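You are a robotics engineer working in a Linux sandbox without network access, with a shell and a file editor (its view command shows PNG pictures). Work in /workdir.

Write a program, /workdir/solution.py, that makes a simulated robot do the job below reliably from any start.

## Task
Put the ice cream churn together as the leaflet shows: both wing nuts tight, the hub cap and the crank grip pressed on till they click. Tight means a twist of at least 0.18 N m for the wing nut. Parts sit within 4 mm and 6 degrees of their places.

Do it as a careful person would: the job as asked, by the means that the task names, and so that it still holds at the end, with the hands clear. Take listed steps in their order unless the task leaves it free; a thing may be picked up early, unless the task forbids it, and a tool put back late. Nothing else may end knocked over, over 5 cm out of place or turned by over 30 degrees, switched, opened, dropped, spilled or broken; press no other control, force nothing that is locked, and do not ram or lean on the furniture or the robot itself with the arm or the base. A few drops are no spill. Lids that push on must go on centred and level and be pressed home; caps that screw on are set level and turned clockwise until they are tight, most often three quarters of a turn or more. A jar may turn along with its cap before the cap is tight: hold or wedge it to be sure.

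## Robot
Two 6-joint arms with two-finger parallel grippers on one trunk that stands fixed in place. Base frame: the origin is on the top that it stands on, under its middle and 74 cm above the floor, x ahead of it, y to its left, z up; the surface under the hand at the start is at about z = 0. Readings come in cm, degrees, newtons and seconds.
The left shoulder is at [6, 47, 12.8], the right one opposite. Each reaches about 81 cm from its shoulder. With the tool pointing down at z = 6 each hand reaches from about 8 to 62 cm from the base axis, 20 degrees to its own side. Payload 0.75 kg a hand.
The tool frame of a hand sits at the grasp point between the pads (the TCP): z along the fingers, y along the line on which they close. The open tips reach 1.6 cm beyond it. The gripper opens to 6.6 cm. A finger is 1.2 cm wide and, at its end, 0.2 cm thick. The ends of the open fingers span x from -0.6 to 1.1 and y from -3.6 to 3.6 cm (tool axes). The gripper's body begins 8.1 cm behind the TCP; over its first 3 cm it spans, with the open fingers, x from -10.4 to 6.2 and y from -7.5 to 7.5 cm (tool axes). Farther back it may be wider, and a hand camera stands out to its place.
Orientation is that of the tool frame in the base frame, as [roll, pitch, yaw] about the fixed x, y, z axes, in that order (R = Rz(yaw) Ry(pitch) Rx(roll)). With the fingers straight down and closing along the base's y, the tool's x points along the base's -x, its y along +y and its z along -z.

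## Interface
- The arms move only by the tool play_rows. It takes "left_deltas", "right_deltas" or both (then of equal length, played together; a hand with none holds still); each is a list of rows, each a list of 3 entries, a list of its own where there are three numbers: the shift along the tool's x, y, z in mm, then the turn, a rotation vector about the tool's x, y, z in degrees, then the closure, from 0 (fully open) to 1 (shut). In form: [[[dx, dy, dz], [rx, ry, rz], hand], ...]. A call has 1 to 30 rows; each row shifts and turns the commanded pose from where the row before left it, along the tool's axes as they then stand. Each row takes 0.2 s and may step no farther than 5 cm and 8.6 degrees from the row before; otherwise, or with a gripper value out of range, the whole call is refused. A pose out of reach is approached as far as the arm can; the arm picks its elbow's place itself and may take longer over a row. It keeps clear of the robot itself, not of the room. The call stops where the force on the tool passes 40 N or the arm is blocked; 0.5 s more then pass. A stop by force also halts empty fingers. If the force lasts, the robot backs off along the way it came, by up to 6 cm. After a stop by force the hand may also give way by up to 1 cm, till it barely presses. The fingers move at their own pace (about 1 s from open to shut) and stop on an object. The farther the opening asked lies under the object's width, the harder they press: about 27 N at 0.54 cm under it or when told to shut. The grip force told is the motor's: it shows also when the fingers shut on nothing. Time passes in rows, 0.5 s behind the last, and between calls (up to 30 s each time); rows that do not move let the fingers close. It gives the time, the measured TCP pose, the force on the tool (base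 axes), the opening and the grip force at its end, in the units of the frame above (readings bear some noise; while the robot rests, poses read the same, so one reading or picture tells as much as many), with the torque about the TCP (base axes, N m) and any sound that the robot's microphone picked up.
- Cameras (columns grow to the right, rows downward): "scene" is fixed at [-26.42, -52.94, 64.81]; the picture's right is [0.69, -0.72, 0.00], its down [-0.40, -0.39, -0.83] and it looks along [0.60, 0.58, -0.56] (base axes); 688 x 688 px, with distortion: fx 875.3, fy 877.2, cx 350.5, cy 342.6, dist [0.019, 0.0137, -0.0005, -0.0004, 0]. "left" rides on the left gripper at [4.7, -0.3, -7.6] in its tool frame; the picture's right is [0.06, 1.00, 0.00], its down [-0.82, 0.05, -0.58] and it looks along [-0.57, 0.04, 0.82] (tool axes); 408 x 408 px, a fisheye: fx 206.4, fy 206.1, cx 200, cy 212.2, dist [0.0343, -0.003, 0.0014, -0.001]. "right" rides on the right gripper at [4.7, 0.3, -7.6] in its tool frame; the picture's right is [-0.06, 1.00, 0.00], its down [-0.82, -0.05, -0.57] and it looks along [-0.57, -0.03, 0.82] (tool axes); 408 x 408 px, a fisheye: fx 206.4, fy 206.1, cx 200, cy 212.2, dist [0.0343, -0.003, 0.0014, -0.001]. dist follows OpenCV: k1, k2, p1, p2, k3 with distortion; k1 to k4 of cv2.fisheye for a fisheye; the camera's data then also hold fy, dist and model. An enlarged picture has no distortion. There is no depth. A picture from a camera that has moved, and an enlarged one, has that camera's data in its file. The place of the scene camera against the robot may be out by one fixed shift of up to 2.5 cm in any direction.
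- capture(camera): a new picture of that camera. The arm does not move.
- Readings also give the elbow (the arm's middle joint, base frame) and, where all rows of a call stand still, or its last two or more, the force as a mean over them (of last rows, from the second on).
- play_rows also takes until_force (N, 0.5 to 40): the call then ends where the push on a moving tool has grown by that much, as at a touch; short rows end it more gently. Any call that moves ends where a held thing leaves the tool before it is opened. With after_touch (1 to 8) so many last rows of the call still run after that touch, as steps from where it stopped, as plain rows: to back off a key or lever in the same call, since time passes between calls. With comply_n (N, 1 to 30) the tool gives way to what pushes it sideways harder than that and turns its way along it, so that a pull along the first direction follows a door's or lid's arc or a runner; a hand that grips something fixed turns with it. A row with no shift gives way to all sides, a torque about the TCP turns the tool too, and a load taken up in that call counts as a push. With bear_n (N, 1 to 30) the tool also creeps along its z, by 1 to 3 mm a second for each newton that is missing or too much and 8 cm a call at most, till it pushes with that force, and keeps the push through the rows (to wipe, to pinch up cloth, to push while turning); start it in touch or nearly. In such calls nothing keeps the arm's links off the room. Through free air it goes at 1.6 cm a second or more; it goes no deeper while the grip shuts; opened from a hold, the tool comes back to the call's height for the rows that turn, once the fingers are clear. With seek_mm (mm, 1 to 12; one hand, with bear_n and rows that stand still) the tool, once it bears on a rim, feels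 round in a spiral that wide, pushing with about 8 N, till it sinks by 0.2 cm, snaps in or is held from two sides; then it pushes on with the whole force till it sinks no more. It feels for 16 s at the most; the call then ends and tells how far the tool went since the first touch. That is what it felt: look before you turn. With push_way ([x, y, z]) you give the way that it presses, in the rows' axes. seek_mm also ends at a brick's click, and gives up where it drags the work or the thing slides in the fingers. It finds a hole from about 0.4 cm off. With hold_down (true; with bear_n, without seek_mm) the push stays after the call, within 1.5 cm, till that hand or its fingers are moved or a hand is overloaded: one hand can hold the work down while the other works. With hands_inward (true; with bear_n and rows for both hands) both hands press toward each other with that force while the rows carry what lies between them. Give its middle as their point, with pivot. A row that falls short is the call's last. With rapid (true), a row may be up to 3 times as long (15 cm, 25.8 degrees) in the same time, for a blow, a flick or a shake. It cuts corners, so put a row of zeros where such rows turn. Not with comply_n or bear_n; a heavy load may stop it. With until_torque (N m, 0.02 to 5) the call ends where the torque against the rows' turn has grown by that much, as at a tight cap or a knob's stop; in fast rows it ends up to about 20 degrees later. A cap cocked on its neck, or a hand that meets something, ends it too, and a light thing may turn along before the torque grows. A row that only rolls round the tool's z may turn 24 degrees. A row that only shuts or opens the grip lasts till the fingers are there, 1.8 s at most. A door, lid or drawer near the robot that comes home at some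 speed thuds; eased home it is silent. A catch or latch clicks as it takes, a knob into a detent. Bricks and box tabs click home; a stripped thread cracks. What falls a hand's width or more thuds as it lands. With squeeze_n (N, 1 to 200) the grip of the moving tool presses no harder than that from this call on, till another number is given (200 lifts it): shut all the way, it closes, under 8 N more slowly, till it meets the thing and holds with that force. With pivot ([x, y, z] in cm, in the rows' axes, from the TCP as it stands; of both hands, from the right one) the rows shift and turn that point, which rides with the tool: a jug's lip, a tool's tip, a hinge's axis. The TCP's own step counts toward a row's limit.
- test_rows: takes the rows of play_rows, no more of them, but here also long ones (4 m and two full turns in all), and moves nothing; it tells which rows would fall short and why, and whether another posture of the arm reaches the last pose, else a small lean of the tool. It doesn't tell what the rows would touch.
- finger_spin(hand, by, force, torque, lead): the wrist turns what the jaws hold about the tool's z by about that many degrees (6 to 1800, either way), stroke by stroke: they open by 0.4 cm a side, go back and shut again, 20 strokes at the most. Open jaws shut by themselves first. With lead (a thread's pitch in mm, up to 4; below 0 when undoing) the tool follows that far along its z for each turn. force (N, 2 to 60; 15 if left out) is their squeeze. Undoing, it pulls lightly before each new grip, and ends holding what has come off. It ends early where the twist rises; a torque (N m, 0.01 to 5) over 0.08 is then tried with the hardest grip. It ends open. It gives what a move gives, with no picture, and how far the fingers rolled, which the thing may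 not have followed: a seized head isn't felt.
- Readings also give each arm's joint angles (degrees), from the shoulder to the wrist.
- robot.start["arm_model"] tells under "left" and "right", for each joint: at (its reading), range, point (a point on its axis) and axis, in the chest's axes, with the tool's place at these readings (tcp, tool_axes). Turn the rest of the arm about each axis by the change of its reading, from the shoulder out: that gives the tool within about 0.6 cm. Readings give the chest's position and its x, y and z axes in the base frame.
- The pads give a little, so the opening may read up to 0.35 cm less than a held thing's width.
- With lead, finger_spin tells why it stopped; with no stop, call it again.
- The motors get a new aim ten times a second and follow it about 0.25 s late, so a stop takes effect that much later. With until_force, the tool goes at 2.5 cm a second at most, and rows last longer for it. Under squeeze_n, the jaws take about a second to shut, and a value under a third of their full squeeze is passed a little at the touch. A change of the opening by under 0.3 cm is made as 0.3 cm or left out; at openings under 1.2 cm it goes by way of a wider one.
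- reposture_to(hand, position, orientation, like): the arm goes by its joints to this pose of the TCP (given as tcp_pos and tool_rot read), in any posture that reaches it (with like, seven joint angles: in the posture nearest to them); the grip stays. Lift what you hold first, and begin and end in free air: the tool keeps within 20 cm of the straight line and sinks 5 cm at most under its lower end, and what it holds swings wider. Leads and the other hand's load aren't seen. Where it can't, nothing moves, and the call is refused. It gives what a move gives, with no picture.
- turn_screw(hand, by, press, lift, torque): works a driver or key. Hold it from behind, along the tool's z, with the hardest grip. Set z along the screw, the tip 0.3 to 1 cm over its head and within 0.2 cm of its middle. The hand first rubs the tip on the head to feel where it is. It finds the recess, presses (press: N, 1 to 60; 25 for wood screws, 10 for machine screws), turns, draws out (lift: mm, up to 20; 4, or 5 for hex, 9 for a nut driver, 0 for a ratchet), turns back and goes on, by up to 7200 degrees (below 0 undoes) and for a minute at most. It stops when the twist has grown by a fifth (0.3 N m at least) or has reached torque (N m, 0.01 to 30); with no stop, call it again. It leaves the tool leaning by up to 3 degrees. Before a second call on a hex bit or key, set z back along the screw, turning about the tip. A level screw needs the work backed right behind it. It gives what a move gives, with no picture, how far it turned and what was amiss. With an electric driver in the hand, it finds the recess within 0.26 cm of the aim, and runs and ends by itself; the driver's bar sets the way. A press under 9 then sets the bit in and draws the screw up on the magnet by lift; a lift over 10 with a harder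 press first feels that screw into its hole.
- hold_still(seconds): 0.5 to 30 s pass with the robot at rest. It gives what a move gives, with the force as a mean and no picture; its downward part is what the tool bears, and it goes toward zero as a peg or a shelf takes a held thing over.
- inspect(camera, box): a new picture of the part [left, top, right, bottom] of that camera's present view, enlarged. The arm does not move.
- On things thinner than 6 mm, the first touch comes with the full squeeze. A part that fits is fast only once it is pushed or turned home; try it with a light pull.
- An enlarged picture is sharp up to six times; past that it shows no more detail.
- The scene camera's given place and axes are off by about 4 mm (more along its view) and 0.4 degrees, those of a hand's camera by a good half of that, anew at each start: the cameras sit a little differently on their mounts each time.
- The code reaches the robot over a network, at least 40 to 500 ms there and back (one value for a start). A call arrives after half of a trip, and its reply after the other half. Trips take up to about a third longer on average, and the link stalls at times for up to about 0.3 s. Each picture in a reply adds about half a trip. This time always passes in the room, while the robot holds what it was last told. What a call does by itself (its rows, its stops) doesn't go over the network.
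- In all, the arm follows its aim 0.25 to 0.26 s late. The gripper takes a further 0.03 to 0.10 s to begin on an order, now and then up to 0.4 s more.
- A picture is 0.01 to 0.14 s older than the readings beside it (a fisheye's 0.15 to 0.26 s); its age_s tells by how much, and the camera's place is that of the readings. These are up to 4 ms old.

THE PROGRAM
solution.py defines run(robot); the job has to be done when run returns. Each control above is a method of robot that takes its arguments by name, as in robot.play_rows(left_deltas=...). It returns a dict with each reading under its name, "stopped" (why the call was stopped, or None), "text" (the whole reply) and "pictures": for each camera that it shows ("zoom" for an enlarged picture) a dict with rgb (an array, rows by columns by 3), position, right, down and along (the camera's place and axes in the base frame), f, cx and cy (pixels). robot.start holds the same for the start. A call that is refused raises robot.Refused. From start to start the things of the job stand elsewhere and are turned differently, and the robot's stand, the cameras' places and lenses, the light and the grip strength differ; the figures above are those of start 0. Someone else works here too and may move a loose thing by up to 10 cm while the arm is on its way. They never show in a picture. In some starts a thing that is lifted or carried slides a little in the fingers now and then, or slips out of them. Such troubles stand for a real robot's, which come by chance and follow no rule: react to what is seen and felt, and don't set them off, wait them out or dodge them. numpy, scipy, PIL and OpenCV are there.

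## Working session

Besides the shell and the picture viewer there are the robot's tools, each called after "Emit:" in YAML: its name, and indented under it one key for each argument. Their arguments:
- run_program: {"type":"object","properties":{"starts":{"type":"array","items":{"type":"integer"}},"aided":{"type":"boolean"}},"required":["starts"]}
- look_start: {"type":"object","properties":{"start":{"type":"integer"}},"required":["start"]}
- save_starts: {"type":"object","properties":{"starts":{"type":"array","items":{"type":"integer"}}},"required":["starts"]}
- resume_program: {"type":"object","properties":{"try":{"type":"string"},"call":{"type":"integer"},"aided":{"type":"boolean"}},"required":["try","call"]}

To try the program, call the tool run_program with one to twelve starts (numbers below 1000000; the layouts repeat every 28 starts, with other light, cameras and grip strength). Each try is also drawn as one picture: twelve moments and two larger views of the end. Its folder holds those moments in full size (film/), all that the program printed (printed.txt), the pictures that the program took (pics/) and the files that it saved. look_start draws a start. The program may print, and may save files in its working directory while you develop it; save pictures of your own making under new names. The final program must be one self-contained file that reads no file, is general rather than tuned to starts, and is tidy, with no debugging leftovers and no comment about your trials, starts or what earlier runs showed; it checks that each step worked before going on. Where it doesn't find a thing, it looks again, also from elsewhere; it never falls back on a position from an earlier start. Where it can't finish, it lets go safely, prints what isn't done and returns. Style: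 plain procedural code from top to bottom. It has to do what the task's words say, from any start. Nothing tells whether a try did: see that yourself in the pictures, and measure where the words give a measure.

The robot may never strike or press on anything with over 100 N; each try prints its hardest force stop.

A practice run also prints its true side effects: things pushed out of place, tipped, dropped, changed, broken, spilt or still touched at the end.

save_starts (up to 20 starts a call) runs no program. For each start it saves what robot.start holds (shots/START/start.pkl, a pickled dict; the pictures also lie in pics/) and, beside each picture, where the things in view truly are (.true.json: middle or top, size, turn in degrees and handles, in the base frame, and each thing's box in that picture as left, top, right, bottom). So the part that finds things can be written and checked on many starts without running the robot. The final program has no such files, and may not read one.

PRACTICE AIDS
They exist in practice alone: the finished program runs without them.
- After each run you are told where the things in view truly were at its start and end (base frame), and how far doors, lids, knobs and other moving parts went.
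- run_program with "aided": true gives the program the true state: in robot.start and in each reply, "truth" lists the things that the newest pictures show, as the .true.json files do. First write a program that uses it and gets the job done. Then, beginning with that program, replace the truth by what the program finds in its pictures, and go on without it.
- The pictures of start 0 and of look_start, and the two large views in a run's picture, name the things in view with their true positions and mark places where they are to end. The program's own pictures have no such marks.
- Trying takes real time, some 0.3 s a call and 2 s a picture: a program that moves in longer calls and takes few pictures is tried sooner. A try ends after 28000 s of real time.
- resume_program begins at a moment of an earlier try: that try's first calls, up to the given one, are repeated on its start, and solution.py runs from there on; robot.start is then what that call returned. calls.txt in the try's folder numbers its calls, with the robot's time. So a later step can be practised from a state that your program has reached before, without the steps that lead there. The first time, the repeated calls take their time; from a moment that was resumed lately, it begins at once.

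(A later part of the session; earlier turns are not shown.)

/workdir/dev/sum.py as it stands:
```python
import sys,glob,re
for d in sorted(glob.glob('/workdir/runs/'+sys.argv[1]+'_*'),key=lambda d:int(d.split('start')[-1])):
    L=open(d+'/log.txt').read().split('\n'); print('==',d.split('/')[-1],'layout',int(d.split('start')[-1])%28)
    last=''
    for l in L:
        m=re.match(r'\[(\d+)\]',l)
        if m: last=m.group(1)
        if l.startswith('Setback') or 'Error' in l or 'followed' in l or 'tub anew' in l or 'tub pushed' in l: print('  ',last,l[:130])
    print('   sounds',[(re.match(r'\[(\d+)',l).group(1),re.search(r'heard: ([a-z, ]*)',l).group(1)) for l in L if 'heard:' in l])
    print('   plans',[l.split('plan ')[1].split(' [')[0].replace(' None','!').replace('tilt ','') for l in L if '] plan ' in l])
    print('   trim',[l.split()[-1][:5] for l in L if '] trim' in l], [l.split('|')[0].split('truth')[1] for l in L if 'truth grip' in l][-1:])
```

Emit:
run_program:
  starts: [70,76,77,78,79,80,81,82,83,60]
  aided: true

```text
start 70: the program ran to its end; ended at 1410 s after 1066 calls; force stops 0; side effects: none; picture: runs/041_start70/film.png
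truly, at the start (base frame, cm): churn tub middle [17.8, -5.9, 8.8], turned -153.0 degrees; freezer can middle [31.2, 16.9, 5.8], turned -148.0 degrees; dasher middle [29.7, 32.6, 9.0], turned 44.0 degrees; can lid middle [34.8, -16.8, 1.2], turned 47.0 degrees; churn bridge middle [48.3, -4.6, 0.6], turned -91.0 degrees; brass bush middle [17.3, 7.7, 1.1], turned -112.0 degrees; churn crank middle [30.3, -35.1, 1.4], turned 51.0 degrees; wing nut middle [43.1, -26.8, 0.8], turned 95.0 degrees; wing nut middle [38.6, -2.0, 0.8], turned 116.0 degrees; hub cap middle [23.5, -22.6, 0.9], turned -135.0 degrees; crank grip middle [60.7, -27.7, 1.2], turned -148.0 degrees; dasher block middle [41.8, 19.5, 1.2], turned -90.0 degrees; ice cream churn leaflet middle [62.0, -0.5, 13.3], turned -89.0 degrees; pump collar middle [37.8, -59.0, 1.7], turned -90.0 degrees; square pump jar middle [39.8, -68.0, 5.3], turned -84.0 degrees; dosing cup middle [28.3, -66.0, 2.6], turned -90.0 degrees
truly, at the end (base frame, cm): churn tub middle [17.8, -5.9, 8.8], turned -153.0 degrees; freezer can middle [17.7, -6.0, 7.6], turned -180.0 degrees; dasher middle [17.7, -5.9, 11.2], turned 25.0 degrees; can lid middle [17.7, -5.9, 14.0], turned 82.0 degrees; churn bridge middle [17.9, -5.9, 16.2], turned -152.0 degrees; brass bush middle [17.8, -5.9, 16.8], turned -111.0 degrees; churn crank middle [19.9, -4.8, 19.1], turned 26.0 degrees; wing nut middle [25.1, -2.2, 17.8], turned 140.0 degrees; wing nut middle [10.5, -9.7, 17.8], turned 166.0 degrees; hub cap middle [17.8, -5.8, 20.1], turned -112.0 degrees; crank grip middle [22.4, -3.6, 20.5], turned -165.0 degrees; dosing cup middle [28.3, -66.0, 2.6], turned -90.0 degrees; pump stand middle [32.3, -85.0, 1.5], turned -90.0 degrees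; square pump jar middle [39.8, -68.0, 5.3], turned -84.0 degrees; pump collar middle [37.8, -59.0, 1.7], turned -90.0 degrees; pump barrel middle [39.8, -99.0, 6.1], turned -90.0 degrees
The churn is together.

start 76: the program ran to its end; ended at 1494 s after 1070 calls; force stops 0; side effects: none; picture: runs/041_start76/film.png
truly, at the start (base frame, cm): churn tub middle [27.5, -4.4, 8.8], turned -9.0 degrees; freezer can middle [23.8, 36.5, 5.8], turned -112.0 degrees; dasher middle [24.3, 16.0, 9.0], turned 62.0 degrees; can lid middle [44.9, 4.1, 1.2], turned -27.0 degrees; churn bridge middle [36.9, -32.6, 0.6], turned 172.0 degrees; brass bush middle [32.8, 7.8, 1.1], turned -106.0 degrees; churn crank middle [19.6, -37.0, 1.4], turned 147.0 degrees; wing nut middle [37.6, -41.2, 0.8], turned -60.0 degrees; wing nut middle [25.1, -22.6, 0.8], turned -121.0 degrees; hub cap middle [29.8, -18.9, 0.9], turned 89.0 degrees; crank grip middle [10.1, -15.5, 1.2], turned -53.0 degrees; pump collar middle [37.8, -59.0, 1.7], turned -90.0 degrees; dosing cup middle [28.3, -66.0, 2.6], turned -90.0 degrees; square pump jar middle [39.8, -68.0, 5.3], turned -84.0 degrees; dasher block middle [41.8, 19.5, 1.2], turned -90.0 degrees
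truly, at the end (base frame, cm): churn tub middle [27.4, -4.4, 8.8], turned -9.0 degrees; freezer can middle [27.3, -4.4, 7.6], turned -143.0 degrees; dasher middle [27.4, -4.4, 11.2], turned 80.0 degrees; can lid middle [27.3, -4.4, 13.9], turned -43.0 degrees; churn bridge middle [27.5, -4.4, 16.2], turned 171.0 degrees; brass bush middle [27.4, -4.3, 16.8], turned -99.0 degrees; churn crank middle [29.8, -4.6, 19.1], turned -9.0 degrees; wing nut middle [35.5, -5.6, 17.8], turned 90.0 degrees; wing nut middle [19.3, -3.2, 17.8], turned -37.0 degrees; hub cap middle [27.4, -4.3, 20.2], turned 102.0 degrees; crank grip middle [32.5, -5.1, 20.5], turned 167.0 degrees; dosing cup middle [28.3, -66.0, 2.6], turned -90.0 degrees; pump stand middle [32.3, -85.0, 1.5], turned -90.0 degrees; square pump jar middle [39.8, -68.0, 5.3], turned -84.0 degrees; pump collar middle [37.8, -59.0, 1.7], turned -90.0 degrees
Setback with the first nut: the first nut is not as it was.
The churn is together.

start 77: the program ran to its end; ended at 1468 s after 1082 calls; force stops 0; side effects: none; picture: runs/041_start77/film.png
truly, at the start (base frame, cm): churn tub middle [31.1, 4.2, 8.8], turned -92.0 degrees; freezer can middle [16.2, 14.2, 5.8], turned -1.0 degrees; dasher middle [24.4, 33.0, 9.0], turned -13.0 degrees; can lid middle [18.3, 4.2, 1.2], turned 100.0 degrees; churn bridge middle [33.2, -27.5, 0.6], turned 171.0 degrees; brass bush middle [47.0, 31.4, 1.3], turned -91.0 degrees; churn crank middle [43.5, -6.4, 1.4], turned -94.0 degrees; wing nut middle [37.6, -20.4, 0.8], turned -132.0 degrees; wing nut middle [24.2, -34.4, 0.8], turned 167.0 degrees; hub cap middle [27.3, -11.2, 0.9], turned -54.0 degrees; crank grip middle [36.9, -13.2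, 1.2], turned -64.0 degrees; ice cream churn leaflet middle [61.5, 6.6, 13.3], turned -91.0 degrees; dasher block middle [39.6, 32.8, 1.2], turned -86.0 degrees; pump collar middle [37.8, -49.0, 1.7], turned -90.0 degrees
truly, at the end (base frame, cm): churn tub middle [31.1, 4.2, 8.8], turned -91.0 degrees; freezer can middle [31.1, 4.3, 7.6], turned 17.0 degrees; can lid middle [31.1, 4.2, 14.1], turned 99.0 degrees; churn bridge middle [31.1, 4.2, 16.2], turned -92.0 degrees; brass bush middle [31.0, 4.2, 16.8], turned -4.0 degrees; churn crank middle [31.0, 1.9, 19.1], turned -89.0 degrees; wing nut middle [30.9, -4.0, 17.8], turned 180.0 degrees; wing nut middle [31.3, 12.4, 17.8], turned 148.0 degrees; hub cap middle [31.0, 4.2, 20.2], turned 16.0 degrees; crank grip middle [31.0, -0.9, 20.5], turned -107.0 degrees; pump stand middle [32.3, -75.0, 1.5], turned -90.0 degrees; dosing cup middle [28.3, -56.0, 2.6], turned -90.0 degrees; square pump jar middle [39.8, -58.0, 5.3], turned -84.0 degrees; pump barrel middle [39.8, -89.0, 6.1], turned -90.0 degrees; pump collar middle [37.8, -49.0, 1.7], turned -90.0 degrees
Setback with the can: the can is not as it was.
Setback with the lid: the lid is not as it was.
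Setback with the grip: the grip is not as it was.
The churn is together.

start 78: the program ran to its end; ended at 1620 s after 1239 calls; force stops 0; side effects: none; picture: runs/041_start78/film.png
truly, at the start (base frame, cm): churn tub middle [36.3, 6.6, 8.8], turned -87.0 degrees; freezer can middle [32.3, 38.7, 5.8], turned -90.0 degrees; dasher middle [8.4, 28.2, 9.0], turned 50.0 degrees; can lid middle [18.6, 16.1, 1.2], turned -86.0 degrees; churn bridge middle [48.6, -25.9, 0.6], turned 153.0 degrees; brass bush middle [44.0, 21.4, 1.1], turned 4.0 degrees; churn crank middle [29.0, 22.6, 1.4], turned -56.0 degrees; wing nut middle [16.6, -10.9, 0.8], turned 23.0 degrees; wing nut middle [18.8, 6.0, 0.8], turned 140.0 degrees; hub cap middle [47.5, -15.0, 0.9], turned 25.0 degrees; crank grip middle [29.6, -12.5, 1.2], turned 2.0 degrees; ice cream churn leaflet middle [58.5, 14.2, 13.3], turned -86.0 degrees; dasher block middle [41.8, 34.5, 1.2], turned -90.0 degrees; pump collar middle [37.8, -44.0, 1.7], turned -90.0 degrees
truly, at the end (base frame, cm): churn tub middle [37.0, 6.2, 8.8], turned -86.0 degrees; freezer can middle [37.0, 6.3, 7.6], turned -132.0 degrees; can lid middle [37.0, 6.3, 14.0], turned -64.0 degrees; churn bridge middle [37.0, 6.2, 16.2], turned -86.0 degrees; brass bush middle [37.0, 6.2, 16.8], turned -13.0 degrees; churn crank middle [37.2, 3.9, 19.1], turned -88.0 degrees; wing nut middle [37.6, -2.0, 17.8], turned 37.0 degrees; wing nut middle [36.4, 14.4, 17.8], turned -37.0 degrees; hub cap middle [37.1, 6.2, 20.1], turned 6.0 degrees; crank grip middle [37.3, 1.1, 20.5], turned -89.0 degrees; pump stand middle [32.3, -70.0, 1.5], turned -90.0 degrees; dosing cup middle [28.3, -51.0, 2.6], turned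 -90.0 degrees; pump barrel middle [39.8, -84.0, 6.1], turned -90.0 degrees; square pump jar middle [39.8, -53.0, 5.3], turned -84.0 degrees; drying block middle [39.8, -91.0, 1.7], turned -90.0 degrees
Setback with the can: the can is not as it was.
Setback with the grip: the grip is not as it was.
Setback with the grip: the grip is not as it was.
Setback with the grip: the grip is not as it was.
Setback with the grip: the grip is not as it was.
The churn is together.

start 79: the program ran to its end; ended at 1350 s after 1018 calls; force stops 0; side effects: none; picture: runs/041_start79/film.png
truly, at the start (base frame, cm): churn tub middle [19.5, 2.7, 8.8], turned 160.0 degrees; freezer can middle [28.8, 37.7, 5.8], turned -57.0 degrees; dasher middle [55.4, 27.0, 9.0], turned 0.0 degrees; can lid middle [23.5, 18.7, 1.2], turned -116.0 degrees; churn bridge middle [43.6, -17.1, 0.6], turned 63.0 degrees; brass bush middle [47.8, 13.2, 1.1], turned 96.0 degrees; churn crank middle [32.1, -19.9, 1.4], turned -62.0 degrees; wing nut middle [33.9, -10.5, 0.8], turned 26.0 degrees; wing nut middle [34.7, 5.3, 0.8], turned -23.0 degrees; hub cap middle [23.5, -34.0, 0.9], turned 169.0 degrees; crank grip middle [4.4, -22.0, 1.2], turned 148.0 degrees; dasher block middle [41.8, 24.5, 1.2], turned -90.0 degrees; ice cream churn leaflet middle [63.5, 0.6, 13.3], turned -90.0 degrees
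truly, at the end (base frame, cm): churn tub middle [19.6, 2.5, 8.8], turned 158.0 degrees; freezer can middle [19.5, 2.6, 7.6], turned -105.0 degrees; can lid middle [19.4, 2.6, 14.0], turned -136.0 degrees; churn bridge middle [19.5, 2.6, 16.2], turned 158.0 degrees; brass bush middle [19.5, 2.5, 16.8], turned 64.0 degrees; churn crank middle [21.7, 1.7, 19.1], turned -20.0 degrees; wing nut middle [27.2, -0.5, 17.8], turned 113.0 degrees; wing nut middle [12.0, 5.6, 17.8], turned -7.0 degrees; hub cap middle [19.5, 2.5, 20.1], turned -149.0 degrees; crank grip middle [24.2, 0.7, 20.5], turned 161.0 degrees; dosing cup middle [28.3, -61.0, 2.6], turned -90.0 degrees; pump stand middle [32.3, -80.0, 1.5], turned -90.0 degrees; square pump jar middle [39.8, -63.0, 5.3], turned -84.0 degrees; pump collar middle [37.8, -54.0, 1.7], turned -90.0 degrees; pump barrel middle [39.8, -94.0, 6.1], turned -90.0 degrees
The churn is together.

start 80: the program ran to its end; ended at 820 s after 656 calls; force stops 10, the hardest at 44 N; side effects: ch nut0 is still touched; picture: runs/041_start80/film.png
truly, at the start (base frame, cm): churn tub middle [13.8, 15.8, 8.8], turned -4.0 degrees; freezer can middle [14.4, -5.1, 5.8], turned 143.0 degrees; dasher middle [51.2, 35.7, 9.0], turned 125.0 degrees; can lid middle [44.6, 3.8, 1.2], turned -99.0 degrees; churn bridge middle [39.0, -30.9, 0.6], turned -96.0 degrees; brass bush middle [41.2, -3.3, 1.1], turned -154.0 degrees; churn crank middle [19.0, -26.4, 1.4], turned -168.0 degrees; wing nut middle [25.5, 2.4, 0.8], turned -169.0 degrees; wing nut middle [27.5, -37.1, 0.8], turned -55.0 degrees; hub cap middle [18.5, -39.9, 0.9], turned 131.0 degrees; crank grip middle [30.6, -4.9, 1.2], turned 178.0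 degrees; dasher block middle [41.8, 19.5, 1.2], turned -90.0 degrees; ice cream churn leaflet middle [62.9, -3.8, 13.3], turned -90.0 degrees; pump collar middle [37.8, -59.0, 1.7], turned -90.0 degrees
truly, at the end (base frame, cm): churn tub middle [13.8, 15.8, 8.8], turned -4.0 degrees; freezer can middle [13.8, 15.7, 7.6], turned 156.0 degrees; dasher middle [13.9, 15.7, 11.2], turned 86.0 degrees; can lid middle [13.9, 15.6, 13.9], turned -134.0 degrees; churn bridge middle [13.9, 15.7, 16.2], turned -4.0 degrees; brass bush middle [13.9, 15.7, 16.8], turned -173.0 degrees; churn crank middle [19.0, -26.4, 1.4], turned -168.0 degrees; wing nut middle [37.8, 13.9, 3.1], turned 46.0 degrees; wing nut middle [27.5, -37.1, 0.8], turned -55.0 degrees; hub cap middle [18.5, -39.9, 0.9], turned 131.0 degrees; crank grip middle [30.6, -4.6, 1.2], turned 106.0 degrees; dasher block middle [42.7, 19.4, 1.2], turned -85.0 degrees; ice cream churn leaflet middle [62.9, -3.8, 13.3], turned -90.0 degrees; dosing cup middle [28.3, -66.0, 2.6], turned -90.0 degrees; pump stand middle [32.3, -85.0, 1.5], turned -90.0 degrees; square pump jar middle [39.8, -68.0, 5.3], turned -84.0 degrees
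e force on the tool passed its limit at 40 N (the readings are from after the stop); the commanded pose is now the measured one.
Setback with the first nut: stopped in row 1 (left hand): the force on the tool passed its limit at 40 N (the readings are from after the stop); the commanded pose is now the measured one.
Setback with the first nut: stopped in row 4 (left hand): the force on the tool passed its limit at 40 N (the readings are from after the stop); the commanded pose is now the measured one.
Setback with the first nut: stopped in row 4 (left hand): the force on the tool passed its limit at 44 N (the readings are from after the stop); the commanded pose is now the measured one.
Setback with the first nut: stopped in row 4 (left hand): the force on the tool passed its limit at 44 N (the readings are from after the stop); the commanded pose is now the measured one.
Setback in standing clear: stopped in row 4 (left hand): the force on the tool passed its limit at 44 N (the readings are from after the stop); the commanded pose is now the measured one.
Setback in standing clear: stopped in row 3 (left hand): the force on the tool passed its limit at 42 N (the readings are from after the stop); the commanded pose is now the measured one.
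Setback in standing clear: stopped in row 3 (left hand): the force on the tool passed its limit at 43 N (the readings are from after the stop); the commanded pose is now the measured one.
Not done: first nut, second nut, crank, cap, grip.

start 81: the program ran to its end; ended at 1617 s after 1114 calls; force stops 0; side effects: none; picture: runs/041_start81/film.png
truly, at the start (base frame, cm): churn tub middle [13.3, 14.4, 8.8], turned 98.0 degrees; freezer can middle [19.2, 34.2, 5.8], turned 11.0 degrees; dasher middle [54.5, 43.2, 9.0], turned 35.0 degrees; can lid middle [29.1, 31.0, 1.2], turned -113.0 degrees; churn bridge middle [46.5, -12.3, 0.6], turned -78.0 degrees; brass bush middle [37.1, 17.4, 1.1], turned 127.0 degrees; churn crank middle [35.3, -18.6, 1.4], turned 79.0 degrees; wing nut middle [29.8, 20.3, 0.8], turned 77.0 degrees; wing nut middle [32.8, -1.5, 0.8], turned -64.0 degrees; hub cap middle [32.6, 3.9, 0.9], turned -178.0 degrees; crank grip middle [18.9, -3.4, 1.2], turned -150.0 degrees; dasher block middle [41.8, 39.5, 1.2], turned -90.0 degrees; ice cream churn leaflet middle [62.0, 14.1, 13.3], turned -89.0 degrees; pump collar middle [37.8, -39.0, 1.7], turned -90.0 degrees; dosing cup middle [28.3, -46.0, 2.6], turned -90.0 degrees
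truly, at the end (base frame, cm): churn tub middle [13.3, 14.4, 8.8], turned 98.0 degrees; freezer can middle [13.3, 14.4, 7.6], turned -47.0 degrees; dasher middle [41.6, 8.3, 9.0], turned -90.0 degrees; can lid middle [29.1, 31.0, 1.2], turned -113.0 degrees; churn bridge middle [46.5, -12.3, 0.6], turned -78.0 degrees; brass bush middle [37.1, 17.4, 1.1], turned 127.0 degrees; churn crank middle [35.3, -18.6, 1.4], turned 79.0 degrees; wing nut middle [29.8, 20.3, 0.8], turned 77.0 degrees; wing nut middle [32.8, -1.5, 0.8], turned -64.0 degrees; hub cap middle [32.6, 3.9, 0.9], turned -178.0 degrees; crank grip middle [18.9, -3.4, 1.2], turned -150.0 degrees; pump stand middle [32.3, -65.0, 1.5], turned -90.0 degrees; pump barrel middle [39.8, -79.0, 6.1], turned -90.0 degrees; dosing cup middle [28.3, -46.0, 2.6], turned -90.0 degrees; drying block middle [39.8, -86.0, 1.7], turned -90.0 degrees; square pump jar middle [39.8, -48.0, 5.3], turned -84.0 degrees
Setback with the can: stopped in row 4 (left hand): the held thing left the tool; the commanded pose is now the measured one.
Setback with the dasher: the dasher does not go in.
Setback with the dasher: the dasher does not go in.
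Setback with the dasher: the dasher does not go in.
Setback with the dasher: the dasher does not go in.
Setback with the dasher: the dasher does not go in.
Setback with the dasher: the dasher does not go in.
Setback with the dasher: the dasher does not go in.
Setback with the dasher: the dasher does not go in.
Not done: dasher, lid, bridge, bush, first nut, second nut, crank, cap, grip.

start 82: the program ran to its end; ended at 1426 s after 954 calls; force stops 0; side effects: none; picture: runs/041_start82/film.png
truly, at the start (base frame, cm): churn tub middle [25.6, -0.6, 8.8], turned -6.0 degrees; freezer can middle [16.1, 33.2, 5.8], turned -25.0 degrees; dasher middle [25.8, 13.8, 9.0], turned 3.0 degrees; can lid middle [30.9, 28.5, 1.2], turned 97.0 degrees; churn bridge middle [48.6, -27.5, 0.6], turned -174.0 degrees; brass bush middle [50.2, -7.7, 1.1], turned 8.0 degrees; churn crank middle [4.4, -20.2, 1.4], turned -83.0 degrees; wing nut middle [35.8, 15.6, 0.8], turned 66.0 degrees; wing nut middle [24.5, -18.8, 0.8], turned -97.0 degrees; hub cap middle [19.8, -19.9, 0.9], turned 138.0 degrees; crank grip middle [38.9, -1.0, 1.2], turned 86.0 degrees; ice cream churn leaflet middle [62.7, 5.0, 13.3], turned -90.0 degrees; dasher block middle [41.8, 29.5, 1.2], turned -90.0 degrees; pump collar middle [37.8, -49.0, 1.7], turned -90.0 degrees; dosing cup middle [28.3, -56.0, 2.6], turned -90.0 degrees
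truly, at the end (base frame, cm): churn tub middle [25.7, -0.7, 8.8], turned -7.0 degrees; freezer can middle [25.7, -0.8, 7.6], turned -29.0 degrees; can lid middle [25.8, -0.8, 13.9], turned 58.0 degrees; churn bridge middle [25.7, -0.8, 16.2], turned 173.0 degrees; brass bush middle [25.7, -0.8, 16.8], turned 12.0 degrees; churn crank middle [23.3, -0.5, 19.1], turned 171.0 degrees; wing nut middle [17.5, 0.3, 17.8], turned 40.0 degrees; wing nut middle [33.8, -1.7, 17.8], turned 156.0 degrees; hub cap middle [25.8, -0.8, 20.2], turned 146.0 degrees; crank grip middle [20.7, -0.1, 20.5], turned -178.0 degrees; pump stand middle [32.3, -75.0, 1.5], turned -90.0 degrees; dosing cup middle [28.3, -56.0, 2.6], turned -90.0 degrees; pump barrel middle [39.8, -89.0, 6.1], turned -90.0 degrees; square pump jar middle [39.8, -58.0, 5.3], turned -84.0 degrees; pump collar middle [37.8, -49.0, 1.7], turned -90.0 degrees
Setback with the can: the can is not as it was.
Setback with the can: the can is not as it was.
The churn is together.

start 83: the program ran to its end; ended at 1533 s after 1028 calls; force stops 0; side effects: none; picture: runs/041_start83/film.png
truly, at the start (base frame, cm): churn tub middle [31.3, 0.4, 8.8], turned 9.0 degrees; freezer can middle [12.9, 32.8, 5.8], turned -134.0 degrees; dasher middle [16.1, 3.0, 9.0], turned 59.0 degrees; can lid middle [22.9, 17.4, 1.2], turned -108.0 degrees; churn bridge middle [29.8, -23.2, 0.6], turned -132.0 degrees; brass bush middle [32.4, 27.2, 1.1], turned 79.0 degrees; churn crank middle [12.0, -25.1, 1.4], turned -167.0 degrees; wing nut middle [22.7, -35.2, 0.8], turned -11.0 degrees; wing nut middle [24.3, -11.6, 0.8], turned -30.0 degrees; hub cap middle [16.7, -19.6, 0.9], turned -128.0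 degrees; crank grip middle [6.2, -17.6, 1.2], turned -143.0 degrees; pump collar middle [32.8, -54.0, 1.7], turned -90.0 degrees; square pump jar middle [34.8, -63.0, 5.3], turned -84.0 degrees; dasher block middle [38.0, 29.6, 1.2], turned -82.0 degrees; dosing cup middle [23.3, -61.0, 2.6], turned -90.0 degrees
truly, at the end (base frame, cm): churn tub middle [31.3, 0.4, 8.8], turned 9.0 degrees; freezer can middle [31.3, 0.4, 7.6], turned -138.0 degrees; can lid middle [31.3, 0.3, 14.0], turned -150.0 degrees; churn bridge middle [31.3, 0.3, 16.2], turned -171.0 degrees; brass bush middle [31.2, 0.3, 16.8], turned 22.0 degrees; churn crank middle [28.9, -0.1, 19.1], turned -172.0 degrees; wing nut middle [39.4, 1.6, 17.8], turned -110.0 degrees; wing nut middle [23.2, -0.9, 17.8], turned -91.0 degrees; hub cap middle [31.3, 0.3, 20.1], turned 165.0 degrees; crank grip middle [26.2, -0.5, 20.5], turned -35.0 degrees; dosing cup middle [23.3, -61.0, 2.6], turned -90.0 degrees; pump stand middle [27.3, -80.0, 1.5], turned -90.0 degrees; square pump jar middle [34.8, -63.0, 5.3], turned -84.0 degrees; pump collar middle [32.8, -54.0, 1.7], turned -90.0 degrees
The churn is together.

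start 60: the program ran to its end; ended at 1488 s after 810 calls; force stops 0; side effects: none; picture: runs/041_start60/film.png
truly, at the start (base frame, cm): churn tub middle [29.3, 5.2, 8.8], turned -98.0 degrees; freezer can middle [48.0, 43.6, 5.8], turned 25.0 degrees; dasher middle [47.7, 14.9, 9.0], turned -156.0 degrees; can lid middle [29.8, 25.2, 1.2], turned -175.0 degrees; churn bridge middle [42.7, -20.4, 0.6], turned -112.0 degrees; brass bush middle [21.3, 29.8, 1.1], turned 39.0 degrees; churn crank middle [16.2, -2.1, 1.4], turned -9.0 degrees; wing nut middle [48.2, -1.0, 0.8], turned -59.0 degrees; wing nut middle [16.5, 3.2, 0.8], turned 9.0 degrees; hub cap middle [21.2, -28.4, 0.9], turned -144.0 degrees; crank grip middle [30.9, -22.3, 1.2], turned -7.0 degrees; dasher block middle [41.8, 29.5, 1.2], turned -90.0 degrees; ice cream churn leaflet middle [62.7, 5.0, 13.3], turned -90.0 degrees; pump collar middle [37.8, -49.0, 1.7], turned -90.0 degrees
truly, at the end (base frame, cm): churn tub middle [29.3, 5.2, 8.8], turned -98.0 degrees; freezer can middle [30.1, 4.9, 7.9], turned -31.0 degrees; dasher middle [30.6, 4.7, 11.5], turned 170.0 degrees; can lid middle [30.9, 4.6, 14.1], turned 163.0 degrees; churn bridge middle [31.7, 4.4, 15.7], turned -95.0 degrees; brass bush middle [21.3, 29.8, 1.1], turned 39.0 degrees; churn crank middle [16.2, -2.1, 1.4], turned -9.0 degrees; wing nut middle [48.2, -1.0, 0.8], turned -59.0 degrees; wing nut middle [16.5, 3.2, 0.8], turned 9.0 degrees; hub cap middle [21.2, -28.4, 0.9], turned -144.0 degrees; crank grip middle [31.0, -22.0, 1.2], turned 65.0 degrees; pump stand middle [32.3, -75.0, 1.5], turned -90.0 degrees; dosing cup middle [28.3, -56.0, 2.6], turned -90.0 degrees; pump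 barrel middle [39.8, -89.0, 6.1], turned -90.0 degrees; square pump jar middle [39.8, -58.0, 5.3], turned -84.0 degrees; pump collar middle [37.8, -49.0, 1.7], turned -90.0 degrees
Setback with the bridge: stopped in row 7 (right hand): the held thing left the tool; the commanded pose is now the measured one.
Setback with the bridge: the bridge is nowhere to be seen.
Setback with the bridge: the bridge is nowhere to be seen.
Setback with the bridge: the bridge is nowhere to be seen.
Setback with the bridge: the bridge is nowhere to be seen.
Setback with the bridge: no grasp leads the bridge to its place.
Setback with the bridge: no grasp leads the bridge to its place.
Setback with the bridge: no grasp leads the bridge to its place.
Not done: bridge, bush, first nut, second nut, crank, cap, grip.
```

```bash
cd /workdir && python dev/sum.py 041 | cut -c1-260 | grep -v "passed its limit" | head -90; awk '/plan first nut/{c++} c>=1' runs/041_start80/log.txt | head -50 | cut -c1-190
```

```text
== 041_start60 layout 4
   231 Setback with the bridge: stopped in row 7 (right hand): the held thing left the tool; the commanded pose is now the measured one.
   338 Setback with the bridge: the bridge is nowhere to be seen.
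   442 Setback with the bridge: the bridge is nowhere to be seen.
   548 Setback with the bridge: the bridge is nowhere to be seen.
   652 Setback with the bridge: the bridge is nowhere to be seen.
   754 Setback with the bridge: no grasp leads the bridge to its place.
   780 Setback with the bridge: no grasp leads the bridge to its place.
   806 Setback with the bridge: no grasp leads the bridge to its place.
   sounds []
   plans ['can left 10!', 'dasher left 20!', 'lid left 10!', 'bridge right 28!']
   trim [] [' grip [30.9, -22.3, 1.2] yaw -7.0 tilt 85 ']
== 041_start70 layout 14
   sounds [('927', 'snap'), ('1037', 'snap')]
   plans ['can left 20!', 'dasher left 28!', 'lid right 0!', 'bridge right 20!', 'bush right 0!', 'first nut right 100', 'first nut right 80', 'first nut right 10!', 'second nut right -54!', 'crank right 0!', 'cap right 10!', 'grip right 126', 'grip right 60!'
   trim ['-3.00', '-1.42'] [' grip [22.4, -3.6, 20.5] yaw -165.0 tilt 3 ']
== 041_start76 layout 20
   368 Setback with the first nut: the first nut is not as it was.
   sounds [('913', 'snap'), ('1020', 'snap, pop'), ('1041', 'snap')]
   plans ['can left 20!', 'dasher left 28!', 'lid left 20!', 'bridge right 10!', 'bush left 20!', 'first nut right -45!', 'first nut right 110', 'first nut right 80', 'first nut right 10!', 'second nut right -45!', 'crank right -10!', 'cap right 10!', 'grip ri
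   trim ['-9.39', '-0.67'] [' grip [32.5, -5.1, 20.5] yaw 167.0 tilt 4 ']
== 041_start77 layout 21
   79 Setback with the can: the can is not as it was.
   212 Setback with the lid: the lid is not as it was.
   930 Setback with the grip: the grip is not as it was.
   sounds [('914', 'snap'), ('1033', 'snap')]
   plans ['can left 10!', 'can left 20!', 'dasher left 20!', 'lid left 10!', 'lid left 20!', 'bridge right 28!', 'bush left -62', 'bush left 10!', 'first nut right -54!', 'second nut right 52!', 'crank right 28!', 'cap right 28!', 'grip right -90', 'grip right
   trim ['6.784', '2.967', '1.956'] [' grip [31.0, -0.9, 20.5] yaw -107.0 tilt 3 ']
== 041_start78 layout 22
   86 Setback with the can: the can is not as it was.
   659 [659]   tub pushed 0.4678286455994063 0.5201886400064175
   660 [660]   tub anew 0
   788 [788]   tub pushed 0.3375442243938985 0.4103518580314011
   789 [789]   tub anew 0.7353890887076981
   975 Setback with the grip: the grip is not as it was.
   1013 Setback with the grip: the grip is not as it was.
   1048 Setback with the grip: the grip is not as it was.
   1085 Setback with the grip: the grip is not as it was.
   sounds [('958', 'snap'), ('1185', 'snap')]
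   plans ['can left 10!', 'can left 20!', 'dasher left 20!', 'lid left 10!', 'bridge right 36!', 'bush left 10!', 'first nut left 80', 'first nut left 10!', 'second nut right -45!', 'crank left 10!', 'cap right 36!', 'grip right 52!', 'grip right 52!', 'grip r
   trim ['-4.74', '-2.53', '-2.12'] [' grip [37.3, 1.1, 20.5] yaw -89.0 tilt 3 ']
== 041_start79 layout 23
   sounds [('901', 'snap'), ('986', 'snap')]
   plans ['can left 10!', 'dasher left 20!', 'lid left 10!', 'bridge right 20!', 'bush left 10!', 'first nut left -90', 'first nut left 80', 'first nut left 10!', 'second nut right -54!', 'crank right 10!', 'cap right 10!', 'grip right 60!']
   trim ['3.602', '2.057'] [' grip [24.2, 0.7, 20.5] yaw 161.0 tilt 3 ']
== 041_start80 layout 24
   454 Setback with the first nut: the first nut is not as it was.
   sounds []
   plans ['can left 10!', 'dasher left 20!', 'lid left 10!', 'bridge right 10', 'bridge left 10!', 'bush left 20!', 'first nut left -70', 'first nut left -120', 'first nut right -45!', 'first nut left 126']
   trim [] [' grip [30.6, -4.9, 1.2] yaw 178.0 tilt 85 ']
== 041_start81 layout 25
   92 Setback with the can: stopped in row 4 (left hand): the held thing left the tool; the commanded pose is now the measured one.
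   242 Setback with the dasher: the dasher does not go in.
   378 Setback with the dasher: the dasher does not go in.
   495 Setback with the dasher: the dasher does not go in.
   605 Setback with the dasher: the dasher does not go in.
   731 Setback with the dasher: the dasher does not go in.
   846 Setback with the dasher: the dasher does not go in.
   963 Setback with the dasher: the dasher does not go in.
   1089 Setback with the dasher: the dasher does not go in.
   sounds []
   plans ['can left 10!', 'can left 52!', 'dasher left 10!', 'dasher left 10!', 'dasher left 20!', 'dasher left 10!', 'dasher left 10!', 'dasher left 10!', 'dasher left 10!', 'dasher left 20!']
   trim [] [' grip [18.9, -3.4, 1.2] yaw -150.0 tilt 85 ']
== 041_start82 layout 26
   60 Setback with the can: the can is not as it was.
   68 Setback with the can: the can is not as it was.
   438 [438]   tub anew 0
   sounds [('823', 'snap'), ('903', 'snap, pop'), ('904', 'snap')]
   plans ['can left 10!', 'can left 20!', 'can left 10!', 'dasher left 20!', 'lid left 10!', 'bridge right 10!', 'bush right 20!', 'first nut left -54!', 'second nut right 52!', 'crank right 10!', 'cap right 10!', 'grip right -30!']
   trim ['-1.78'] [' grip [20.7, -0.1, 20.5] yaw -178.0 tilt 3 ']
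== 041_start83 layout 27
   sounds [('911', 'snap'), ('986', 'pop'), ('987', 'snap'), ('1017', 'snap')]
   plans ['can left 10!', 'dasher left 28!', 'lid left 20!', 'bridge right 20!', 'bush left 20!', 'first nut right -62', 'first nut right 10!', 'second nut right 80', 'second nut right 28!', 'crank right 20!', 'cap right 20!', 'grip right 60!']
   trim ['-0.63'] [' grip [26.2, -0.5, 20.5] yaw -35.0 tilt 3 ']
[354] plan first nut left tilt -70 [38.   14.    0.33]
[359]   pic 149 left camera f206 tub 0.73 crank 0.67 first nut 0.65
[359]   pic 150 left camera f735 first nut 0.71
[359]   pic 151 scene f3270 tub 0.66 bridge 0.81 first nut 0.71
[363]   pic 152 left camera f206 crank 0.67 first nut 0.66
[363]   pic 153 left camera f631 first nut 0.72
[369]   held 3.48
[372]   pic 154 left camera f206 first nut 0.74
[372]   pic 155 left camera f506 first nut 0.73
[372]   pic 156 scene f3270 first nut 0.70
[377]   pic 157 left camera f206 first nut 0.70
[377]   pic 158 left camera f510 first nut 0.77
[377]   pic 159 scene f3300 first nut 0.76
[386]   pic 160 left camera f206 tub 0.67 first nut 0.67
[386]   pic 161 left camera f537 first nut 0.73
[386]   pic 162 scene f3272 tub 0.68 bridge 0.80 first nut 0.75
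[387] play_rows stopped: stopped in row 7 (left hand): the force on the tool passed its limit at 43 N (the readings are from after the stop); the commanded pose is now the measured one ['sto
Setback with the first nut: stopped in row 7 (left hand): the force on the tool passed its limit at 43 N (the readings are from after the stop); the commanded pose is now the measured one.
[388] play_rows stopped: None ['stops so far: 1, the hardest at 43 N'] {}
[388]   opening 3.48
[389] play_rows stopped: None ['stops so far: 1, the hardest at 43 N'] {}
[392]   pic 163 left camera f206 first nut 0.70
[392]   pic 164 left camera f497 first nut 0.77
[392]   pic 165 scene f3274 first nut 0.75
[393] play_rows stopped: None ['stops so far: 1, the hardest at 43 N'] {}
[396]   pic 166 left camera f206 first nut 0.74
[396]   pic 167 left camera f496 first nut 0.74
[396]   pic 168 scene f3274 first nut 0.78
[397] play_rows stopped: None ['stops so far: 1, the hardest at 43 N'] {}
[400]   pic 169 left camera f206 first nut 0.73
[400]   pic 170 left camera f512 first nut 0.76
[400]   pic 171 scene f3272 bridge 0.82 first nut 0.72
[401] play_rows stopped: None ['stops so far: 1, the hardest at 43 N'] {}
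[402] play_rows stopped: None ['stops so far: 1, the hardest at 43 N'] {}
[403] play_rows stopped: None ['stops so far: 1, the hardest at 43 N'] {}
[403]    sink 0.00 [-0.02 -0.1   0.22] 5.06
[404] play_rows stopped: None ['stops so far: 1, the hardest at 43 N'] {}
[405] play_rows stopped: None ['stops so far: 1, the hardest at 43 N'] {}
[406] play_rows stopped: None ['stops so far: 1, the hardest at 43 N'] {}
[409]   pic 172 left camera f206 first nut 0.74
[409]   pic 173 left camera f752 first nut 0.68
[409]   pic 174 scene f3270 bridge 0.81 first nut 0.68
[409] plan first nut left tilt -120 [36.   14.96  0.78]
[410] play_rows stopped: None ['stops so far: 1, the hardest at 43 N'] {}
[411] play_rows stopped: None ['stops so far: 1, the hardest at 43 N'] {}
[412] play_rows stopped: None ['stops so far: 1, the hardest at 43 N'] {}
[415]   pic 175 left camera f206 first nut 0.67
[415]   pic 176 left camera f750 first nut 0.58
[415]   pic 177 scene f3274 bridge 0.82 first nut 0.68
[416] play_rows stopped: None ['stops so far: 1, the hardest at 43 N'] {}
```

```bash
cd /workdir && awk '/plan dasher/{c++} c>=1' runs/041_start81/log.txt | grep -v " pic " | head -70 | cut -c1-190
```

```text
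[152] plan dasher left tilt 10 None
[168]   held 0.91
[184]    lined [0.03 0.02 0.01]
[185]    sink 10.95 [0.01 0.05 0.35] 4.38
[186]    felt round 11.298528531928191 -> 11.300434463258775
[186]   stopped at 11.300434463258775
[186]    truth dasher [13.5, 14.4, 22.4] yaw -82.0 tilt 0 | belief-truth [-0.09  0.    0.08] yaw -173 tilt 0.2
[194]    lined [ 0.15  0.05 -0.  ]
[198]    lined [0.06 0.05 0.08]
[199]    sink 11.05 [ 0.01 -0.02  0.24] 4.17
[200]    sink 10.45 [ 0.06 -0.06  0.84] 15.07
[201]    felt round 11.285906642486614 -> 11.260438918307576
[201]   stopped at 11.260438918307576
[201]    truth dasher [13.5, 14.4, 22.4] yaw -83.0 tilt 0 | belief-truth [-0.1   0.    0.04] yaw -173 tilt 0.1
[209]    lined [-0.03  0.03 -0.02]
[210]    sink 11.01 [-0.03  0.03  0.27] 3.96
[211]    sink 10.41 [ 0.01 -0.07  0.87] 16.0
[212]    felt round 11.276433205861064 -> 11.243920649405418
[212]   stopped at 11.243920649405418
[212]    truth dasher [13.5, 14.3, 22.4] yaw -83.0 tilt 0 | belief-truth [-0.11  0.05  0.02] yaw -173 tilt 0.3
[220]    lined [ 0.01 -0.05  0.12]
[221]    sink 10.99 [-0.03  0.04  0.29] 4.8
[222]    sink 10.39 [-0.01 -0.07  0.91] 15.79
[223]    felt round 11.307530114394664 -> 11.252240598671053
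[223]   stopped at 11.252240598671053
[223]    truth dasher [13.5, 14.4, 22.4] yaw -82.0 tilt 0 | belief-truth [-0.11  0.04  0.03] yaw -173 tilt 0.4
[231]    lined [ 0.03  0.15 -0.05]
[235]    lined [ 0.08 -0.04 -0.07]
[239]    lined [ 0.02 -0.07 -0.03]
[240]    sink 11.00 [0.   0.06 0.24] 3.72
[241]    sink 10.40 [ 0.05 -0.01  0.86] 14.05
[242]    felt round 11.262382727218288 -> 11.250544983255182
[242]   stopped at 11.250544983255182
[242]    truth dasher [13.5, 14.4, 22.4] yaw -82.0 tilt 0 | belief-truth [-0.14  0.06  0.03] yaw -173 tilt 0.3
Setback with the dasher: the dasher does not go in.
[243]   opening 0.91
[257]    sink 0.00 [ 0.01 -0.09  0.05] 4.05
[258]    sink -0.25 [ 0.19 -0.13  0.34] 11.64
[274]   seated? can [-0.   -0.01  0.1 ] lean 0.4 turn 0.2
[274] == checkpoint can done sim 434 s, real 420 s
[274]    truth can [13.3, 14.4, 7.6] yaw -48.0 tilt 180 | belief-truth [0.02 0.03 0.1 ] yaw 7 tilt 0.3
[274] plan dasher left tilt 10 None
[288]   held 0.91
[304]    lined [ 0.03 -0.05  0.01]
[305]    sink 10.95 [ 0.02 -0.04  0.34] 4.98
[306]    felt round 11.291862476503805 -> 11.293708577186642
[306]   stopped at 11.293708577186642
[306]    truth dasher [13.6, 14.3, 22.4] yaw -82.0 tilt 0 | belief-truth [-0.13  0.    0.07] yaw -173 tilt 0.4
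[314]    lined [-0.15  0.01  0.14]
[318]    lined [0.02 0.01 0.12]
[319]    sink 11.04 [-0.    0.11  0.25] 4.1
[320]    sink 10.44 [0.04 0.   0.84] 15.14
[321]    felt round 11.28831900567114 -> 11.265643047219415
[321]   stopped at 11.265643047219415
[321]    truth dasher [13.6, 14.4, 22.4] yaw -83.0 tilt 0 | belief-truth [-0.15  0.04  0.05] yaw -173 tilt 0.3
[329]    lined [ 0.19  0.07 -0.01]
[333]    lined [-0.04 -0.14 -0.07]
[337]    lined [-0.03 -0.    0.01]
[338]    sink 11.02 [-0.06  0.05  0.28] 4.15
[339]    sink 10.42 [-0.01 -0.04  0.89] 15.18
[340]    felt round 11.308478401076748 -> 11.255981507057214
[340]   stopped at 11.255981507057214
[340]    truth dasher [13.5, 14.4, 22.4] yaw -82.0 tilt 0 | belief-truth [-0.13  0.02  0.04] yaw -173 tilt 0.2
[348]    lined [-0.06 -0.1   0.04]
[352]    lined [-0.   -0.09 -0.02]
[356]    lined [-0.02  0.02  0.06]
[357]    sink 11.01 [-0.01 -0.03  0.26] 3.93
[358]    sink 10.41 [-0.01  0.04  0.88] 9.32
[359]    felt round 11.28594034028311 -> 11.245286716731533
[359]   stopped at 11.245286716731533
```

```bash
cd /workdir && awk '/plan bridge/{c++} c>=1' runs/041_start60/log.txt | head -48 | cut -c1-170; grep -n "caught up\|seated?" runs/041_start60/log.txt | tail -22; grep -n "missing" runs/041_start*/log.txt; awk '/plan can/{c++} c==2' runs/041_start81/log.txt | head -40 | cut -c1-150; grep -n "recognise.*can" runs/041_start81/log.txt
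```

```text
[203] plan bridge right tilt 28 None
[211]   pic 84 right camera f206 bridge 0.80 block 0.82
[211]   pic 85 right camera f753 bridge 0.83
[211]   pic 86 scene f5572 bridge 0.81
[215]   pic 87 right camera f206 bridge 0.84
[215]   pic 88 right camera f632 bridge 0.83
[221]   held 3.34
[224]   pic 89 right camera f206 bridge 0.84
[224]   pic 90 right camera f507 bridge 0.83
[224]   pic 91 scene f5576 bridge 0.82
[225]   pic 92 scene f3744 tub 0.70
[227]   pic 93 scene f3744 tub 0.70
[230]   pic 94 right camera f206 bridge 0.84 tub 0.80 dasher 0.60 block 0.80 can 0.77 lid 0.68
[230]   pic 95 right camera f531 bridge 0.82 lid 0.74
[230]   pic 96 scene f5553 tub 0.60 bridge 0.80 can 0.60 crank 0.73
[231] play_rows stopped: stopped in row 7 (right hand): the held thing left the tool; the commanded pose is now the measured one ['stopped in row 7 (right hand): the held
Setback with the bridge: stopped in row 7 (right hand): the held thing left the tool; the commanded pose is now the measured one.
[232]   opening 0.0
[233]   pic 97 scene f3744 tub 0.64
[241]   pic 98 left camera f206 tub 0.65 block 0.77 crank 0.80
[241]   pic 99 left camera f300 tub 0.65 crank 0.74
[241]   pic 100 scene f4045 tub 0.69 crank 0.74
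[242]   pic 101 scene f3744 tub 0.72
[245]   pic 102 left camera f206 tub 0.62 dasher 0.23 block 0.78 crank 0.80 bridge 0.34
[245]   pic 103 left camera f768 dasher 0.25 bridge 0.41
[245]   pic 104 scene f5556 tub 0.62 dasher 0.16 bridge 0.16
[247]   pic 105 scene f3744 tub 0.71
[250]   pic 106 left camera f206 tub 0.64 block 0.78 dasher 0.20 crank 0.80 bridge 0.36
[250]   pic 107 left camera f768 dasher 0.27 bridge 0.32
[250]   pic 108 scene f5556 tub 0.62 dasher 0.15 bridge 0.09
[255]   pic 109 left camera f206 tub 0.66 block 0.76 crank 0.80
[255]   pic 110 left camera f294 tub 0.63 crank 0.74
[255]   pic 111 scene f4045 tub 0.69 crank 0.74
[256]   pic 112 scene f3744 tub 0.70
[259]   pic 113 left camera f206 tub 0.69 block 0.79 dasher 0.23 crank 0.80 bridge 0.39
[259]   pic 114 left camera f388 tub 0.76 dasher 0.26 bridge 0.30
[259]   pic 115 scene f5604 tub 0.64 dasher 0.13 bridge 0.04
[261]   pic 116 scene f3744 tub 0.71
[264]   pic 117 left camera f206 tub 0.71 block 0.77 dasher 0.28 crank 0.80 bridge 0.40
[264]   pic 118 left camera f388 tub 0.76 dasher 0.28 bridge 0.28
[264]   pic 119 scene f5604 tub 0.63 dasher 0.14 bridge 0.03
[267]   pic 120 scene f928 tub 0.72 block 0.78 crank 0.76
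[268]   recognise scene [ 61.63 -60.25   0.35] bridge 0.61
[268]   pic 121
[271] play_rows stopped: None ['right hand out of reach, approached as far as the arm can: row 2 (row 2: joint 5 at its end (1 is at the shoulder); short by 1.1 cm and 1.
[272]   pic 122 right camera f206 tub 0.66 block 0.63 crank 0.81
[278]   pic 123 left camera f206 tub 0.53 block 0.71 crank 0.81
[281]   pic 124 left camera f206 tub 0.72 block 0.80 crank 0.80
89:[87]   seated? can [-0.04  0.03  0.08] lean 0.4 turn 0.1
139:[151]   seated? dasher [0.04 0.01 0.04] lean 0.2 turn -0.5
182:[203]   seated? lid [ 0.01 -0.09  0.03] lean 0.1 turn -0.2
254:[329]   caught up bridge 0.6871044085267991
311:[433]   caught up bridge 0.5816163153482309
370:[538]   caught up bridge 0.2538899420556272
372:[539]   caught up bridge 0.3945605173997763
429:[643]   caught up bridge 0.5931879968612519
490:[749]   caught up bridge 0.5568483979264806
492:[750]   caught up bridge 0.7778415919697106
497:[754]   seated? bridge [-0.33 -2.61 -0.41] lean 14.4 turn 3.2
518:[780]   seated? bridge [-0.4  -2.64 -0.36] lean 18.7 turn 3.3
539:[806]   seated? bridge [-0.43 -2.63 -0.27] lean 18.4 turn 3.3
runs/041_start60/log.txt:36:[34] missing []
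runs/041_start70/log.txt:86:[88] missing []
runs/041_start76/log.txt:77:[78] missing []
runs/041_start77/log.txt:102:[72] missing []
runs/041_start78/log.txt:82:[81] missing []
runs/041_start79/log.txt:61:[52] missing []
runs/041_start80/log.txt:44:[41] missing ['block']
runs/041_start81/log.txt:61:[73] missing []
runs/041_start82/log.txt:60:[53] missing []
runs/041_start83/log.txt:69:[61] missing []
[99] plan can left tilt 52 None
[105]   pic 52 left camera f206 tub 0.74 block 0.69 can 0.64
[105]   pic 53 left camera f717 can 0.43
[105]   pic 54 scene f3712 tub 0.64 can 0.80
[109]   pic 55 left camera f206 tub 0.73 can 0.65 block 0.72
[109]   pic 56 left camera f590 can 0.45
[114]   held 5.78
[117]   pic 57 left camera f206 can 0.77
[117]   pic 58 left camera f461 can 0.73
[117]   pic 59 scene f3717 can 0.80
[118]   pic 60 scene f2483 tub 0.69
[122]   pic 61 left camera f206 can 0.78
[122]   pic 62 left camera f470 can 0.70
[122]   pic 63 scene f3712 can 0.62
[124]   pic 64 scene f2483 tub 0.70
[127]   pic 65 left camera f206 tub 0.75 block 0.80 bridge 0.75 can 0.75 crank 0.66
[127]   pic 66 left camera f401 can 0.82
[127]   pic 67 scene f3717 tub 0.64 block 0.73 can 0.78
[130]    lined [ 0.1  -0.01 -0.01]
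[131]    sink 7.75 [ 0.07  0.05 -0.06] 0.22
[132]    sink 7.15 [ 0.08 -0.01 -0.01] -0.02
[133]    sink 6.55 [ 0.06 -0.    0.05] 0.06
[134]    sink 5.95 [0.04 0.02 0.07] 0.13
[135]    sink 5.35 [0.07 0.07 0.03] 0.01
[136]    sink 4.75 [0.05 0.09 0.05] -0.14
[137]    sink 4.15 [ 0.03 -0.   -0.01] -0.07
[138]    sink 3.55 [ 0.02  0.02 -0.  ] -0.36
[139]    sink 2.95 [-0.01  0.02  0.08] -0.27
[140]    sink 2.35 [0.02 0.05 0.02] 0.11
[141]    sink 1.75 [0.02 0.08 0.04] -0.01
[142]    sink 1.15 [-0.02  0.    0.01] -0.17
[143]    sink 0.55 [-0.    0.05  0.04] -0.34
[144]    sink -0.05 [0.07 0.02 0.03] 0.47
[145]    sink -0.30 [0.13 0.   0.28] 6.07
[145]   stopped at -0.021420816069704474
[145]    truth can [13.4, 14.4, 7.6] yaw -48.0 tilt 180 | belief-truth [ 0.06  0.02 -0.02] yaw 7 tilt 0.7
[149]   pic 68 scene f2483 tub 0.68
[152]   pic 69 left camera f206 tub 0.76 block 0.83 bridge 0.77 can 0.71 crank 0.61
[152]   pic 70 left camera f696 can 0.47
[152]   pic 71 scene f3712 tub 0.65 block 0.70 can 0.30
56:[68]   recognise right camera [ 39.98 -48.37   5.49] can 0.00
59:[73]   recognise left camera [20.08 34.61  5.07] can 0.72
91:[99]   recognise left camera [12.73 26.91  2.63] can 0.74
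```

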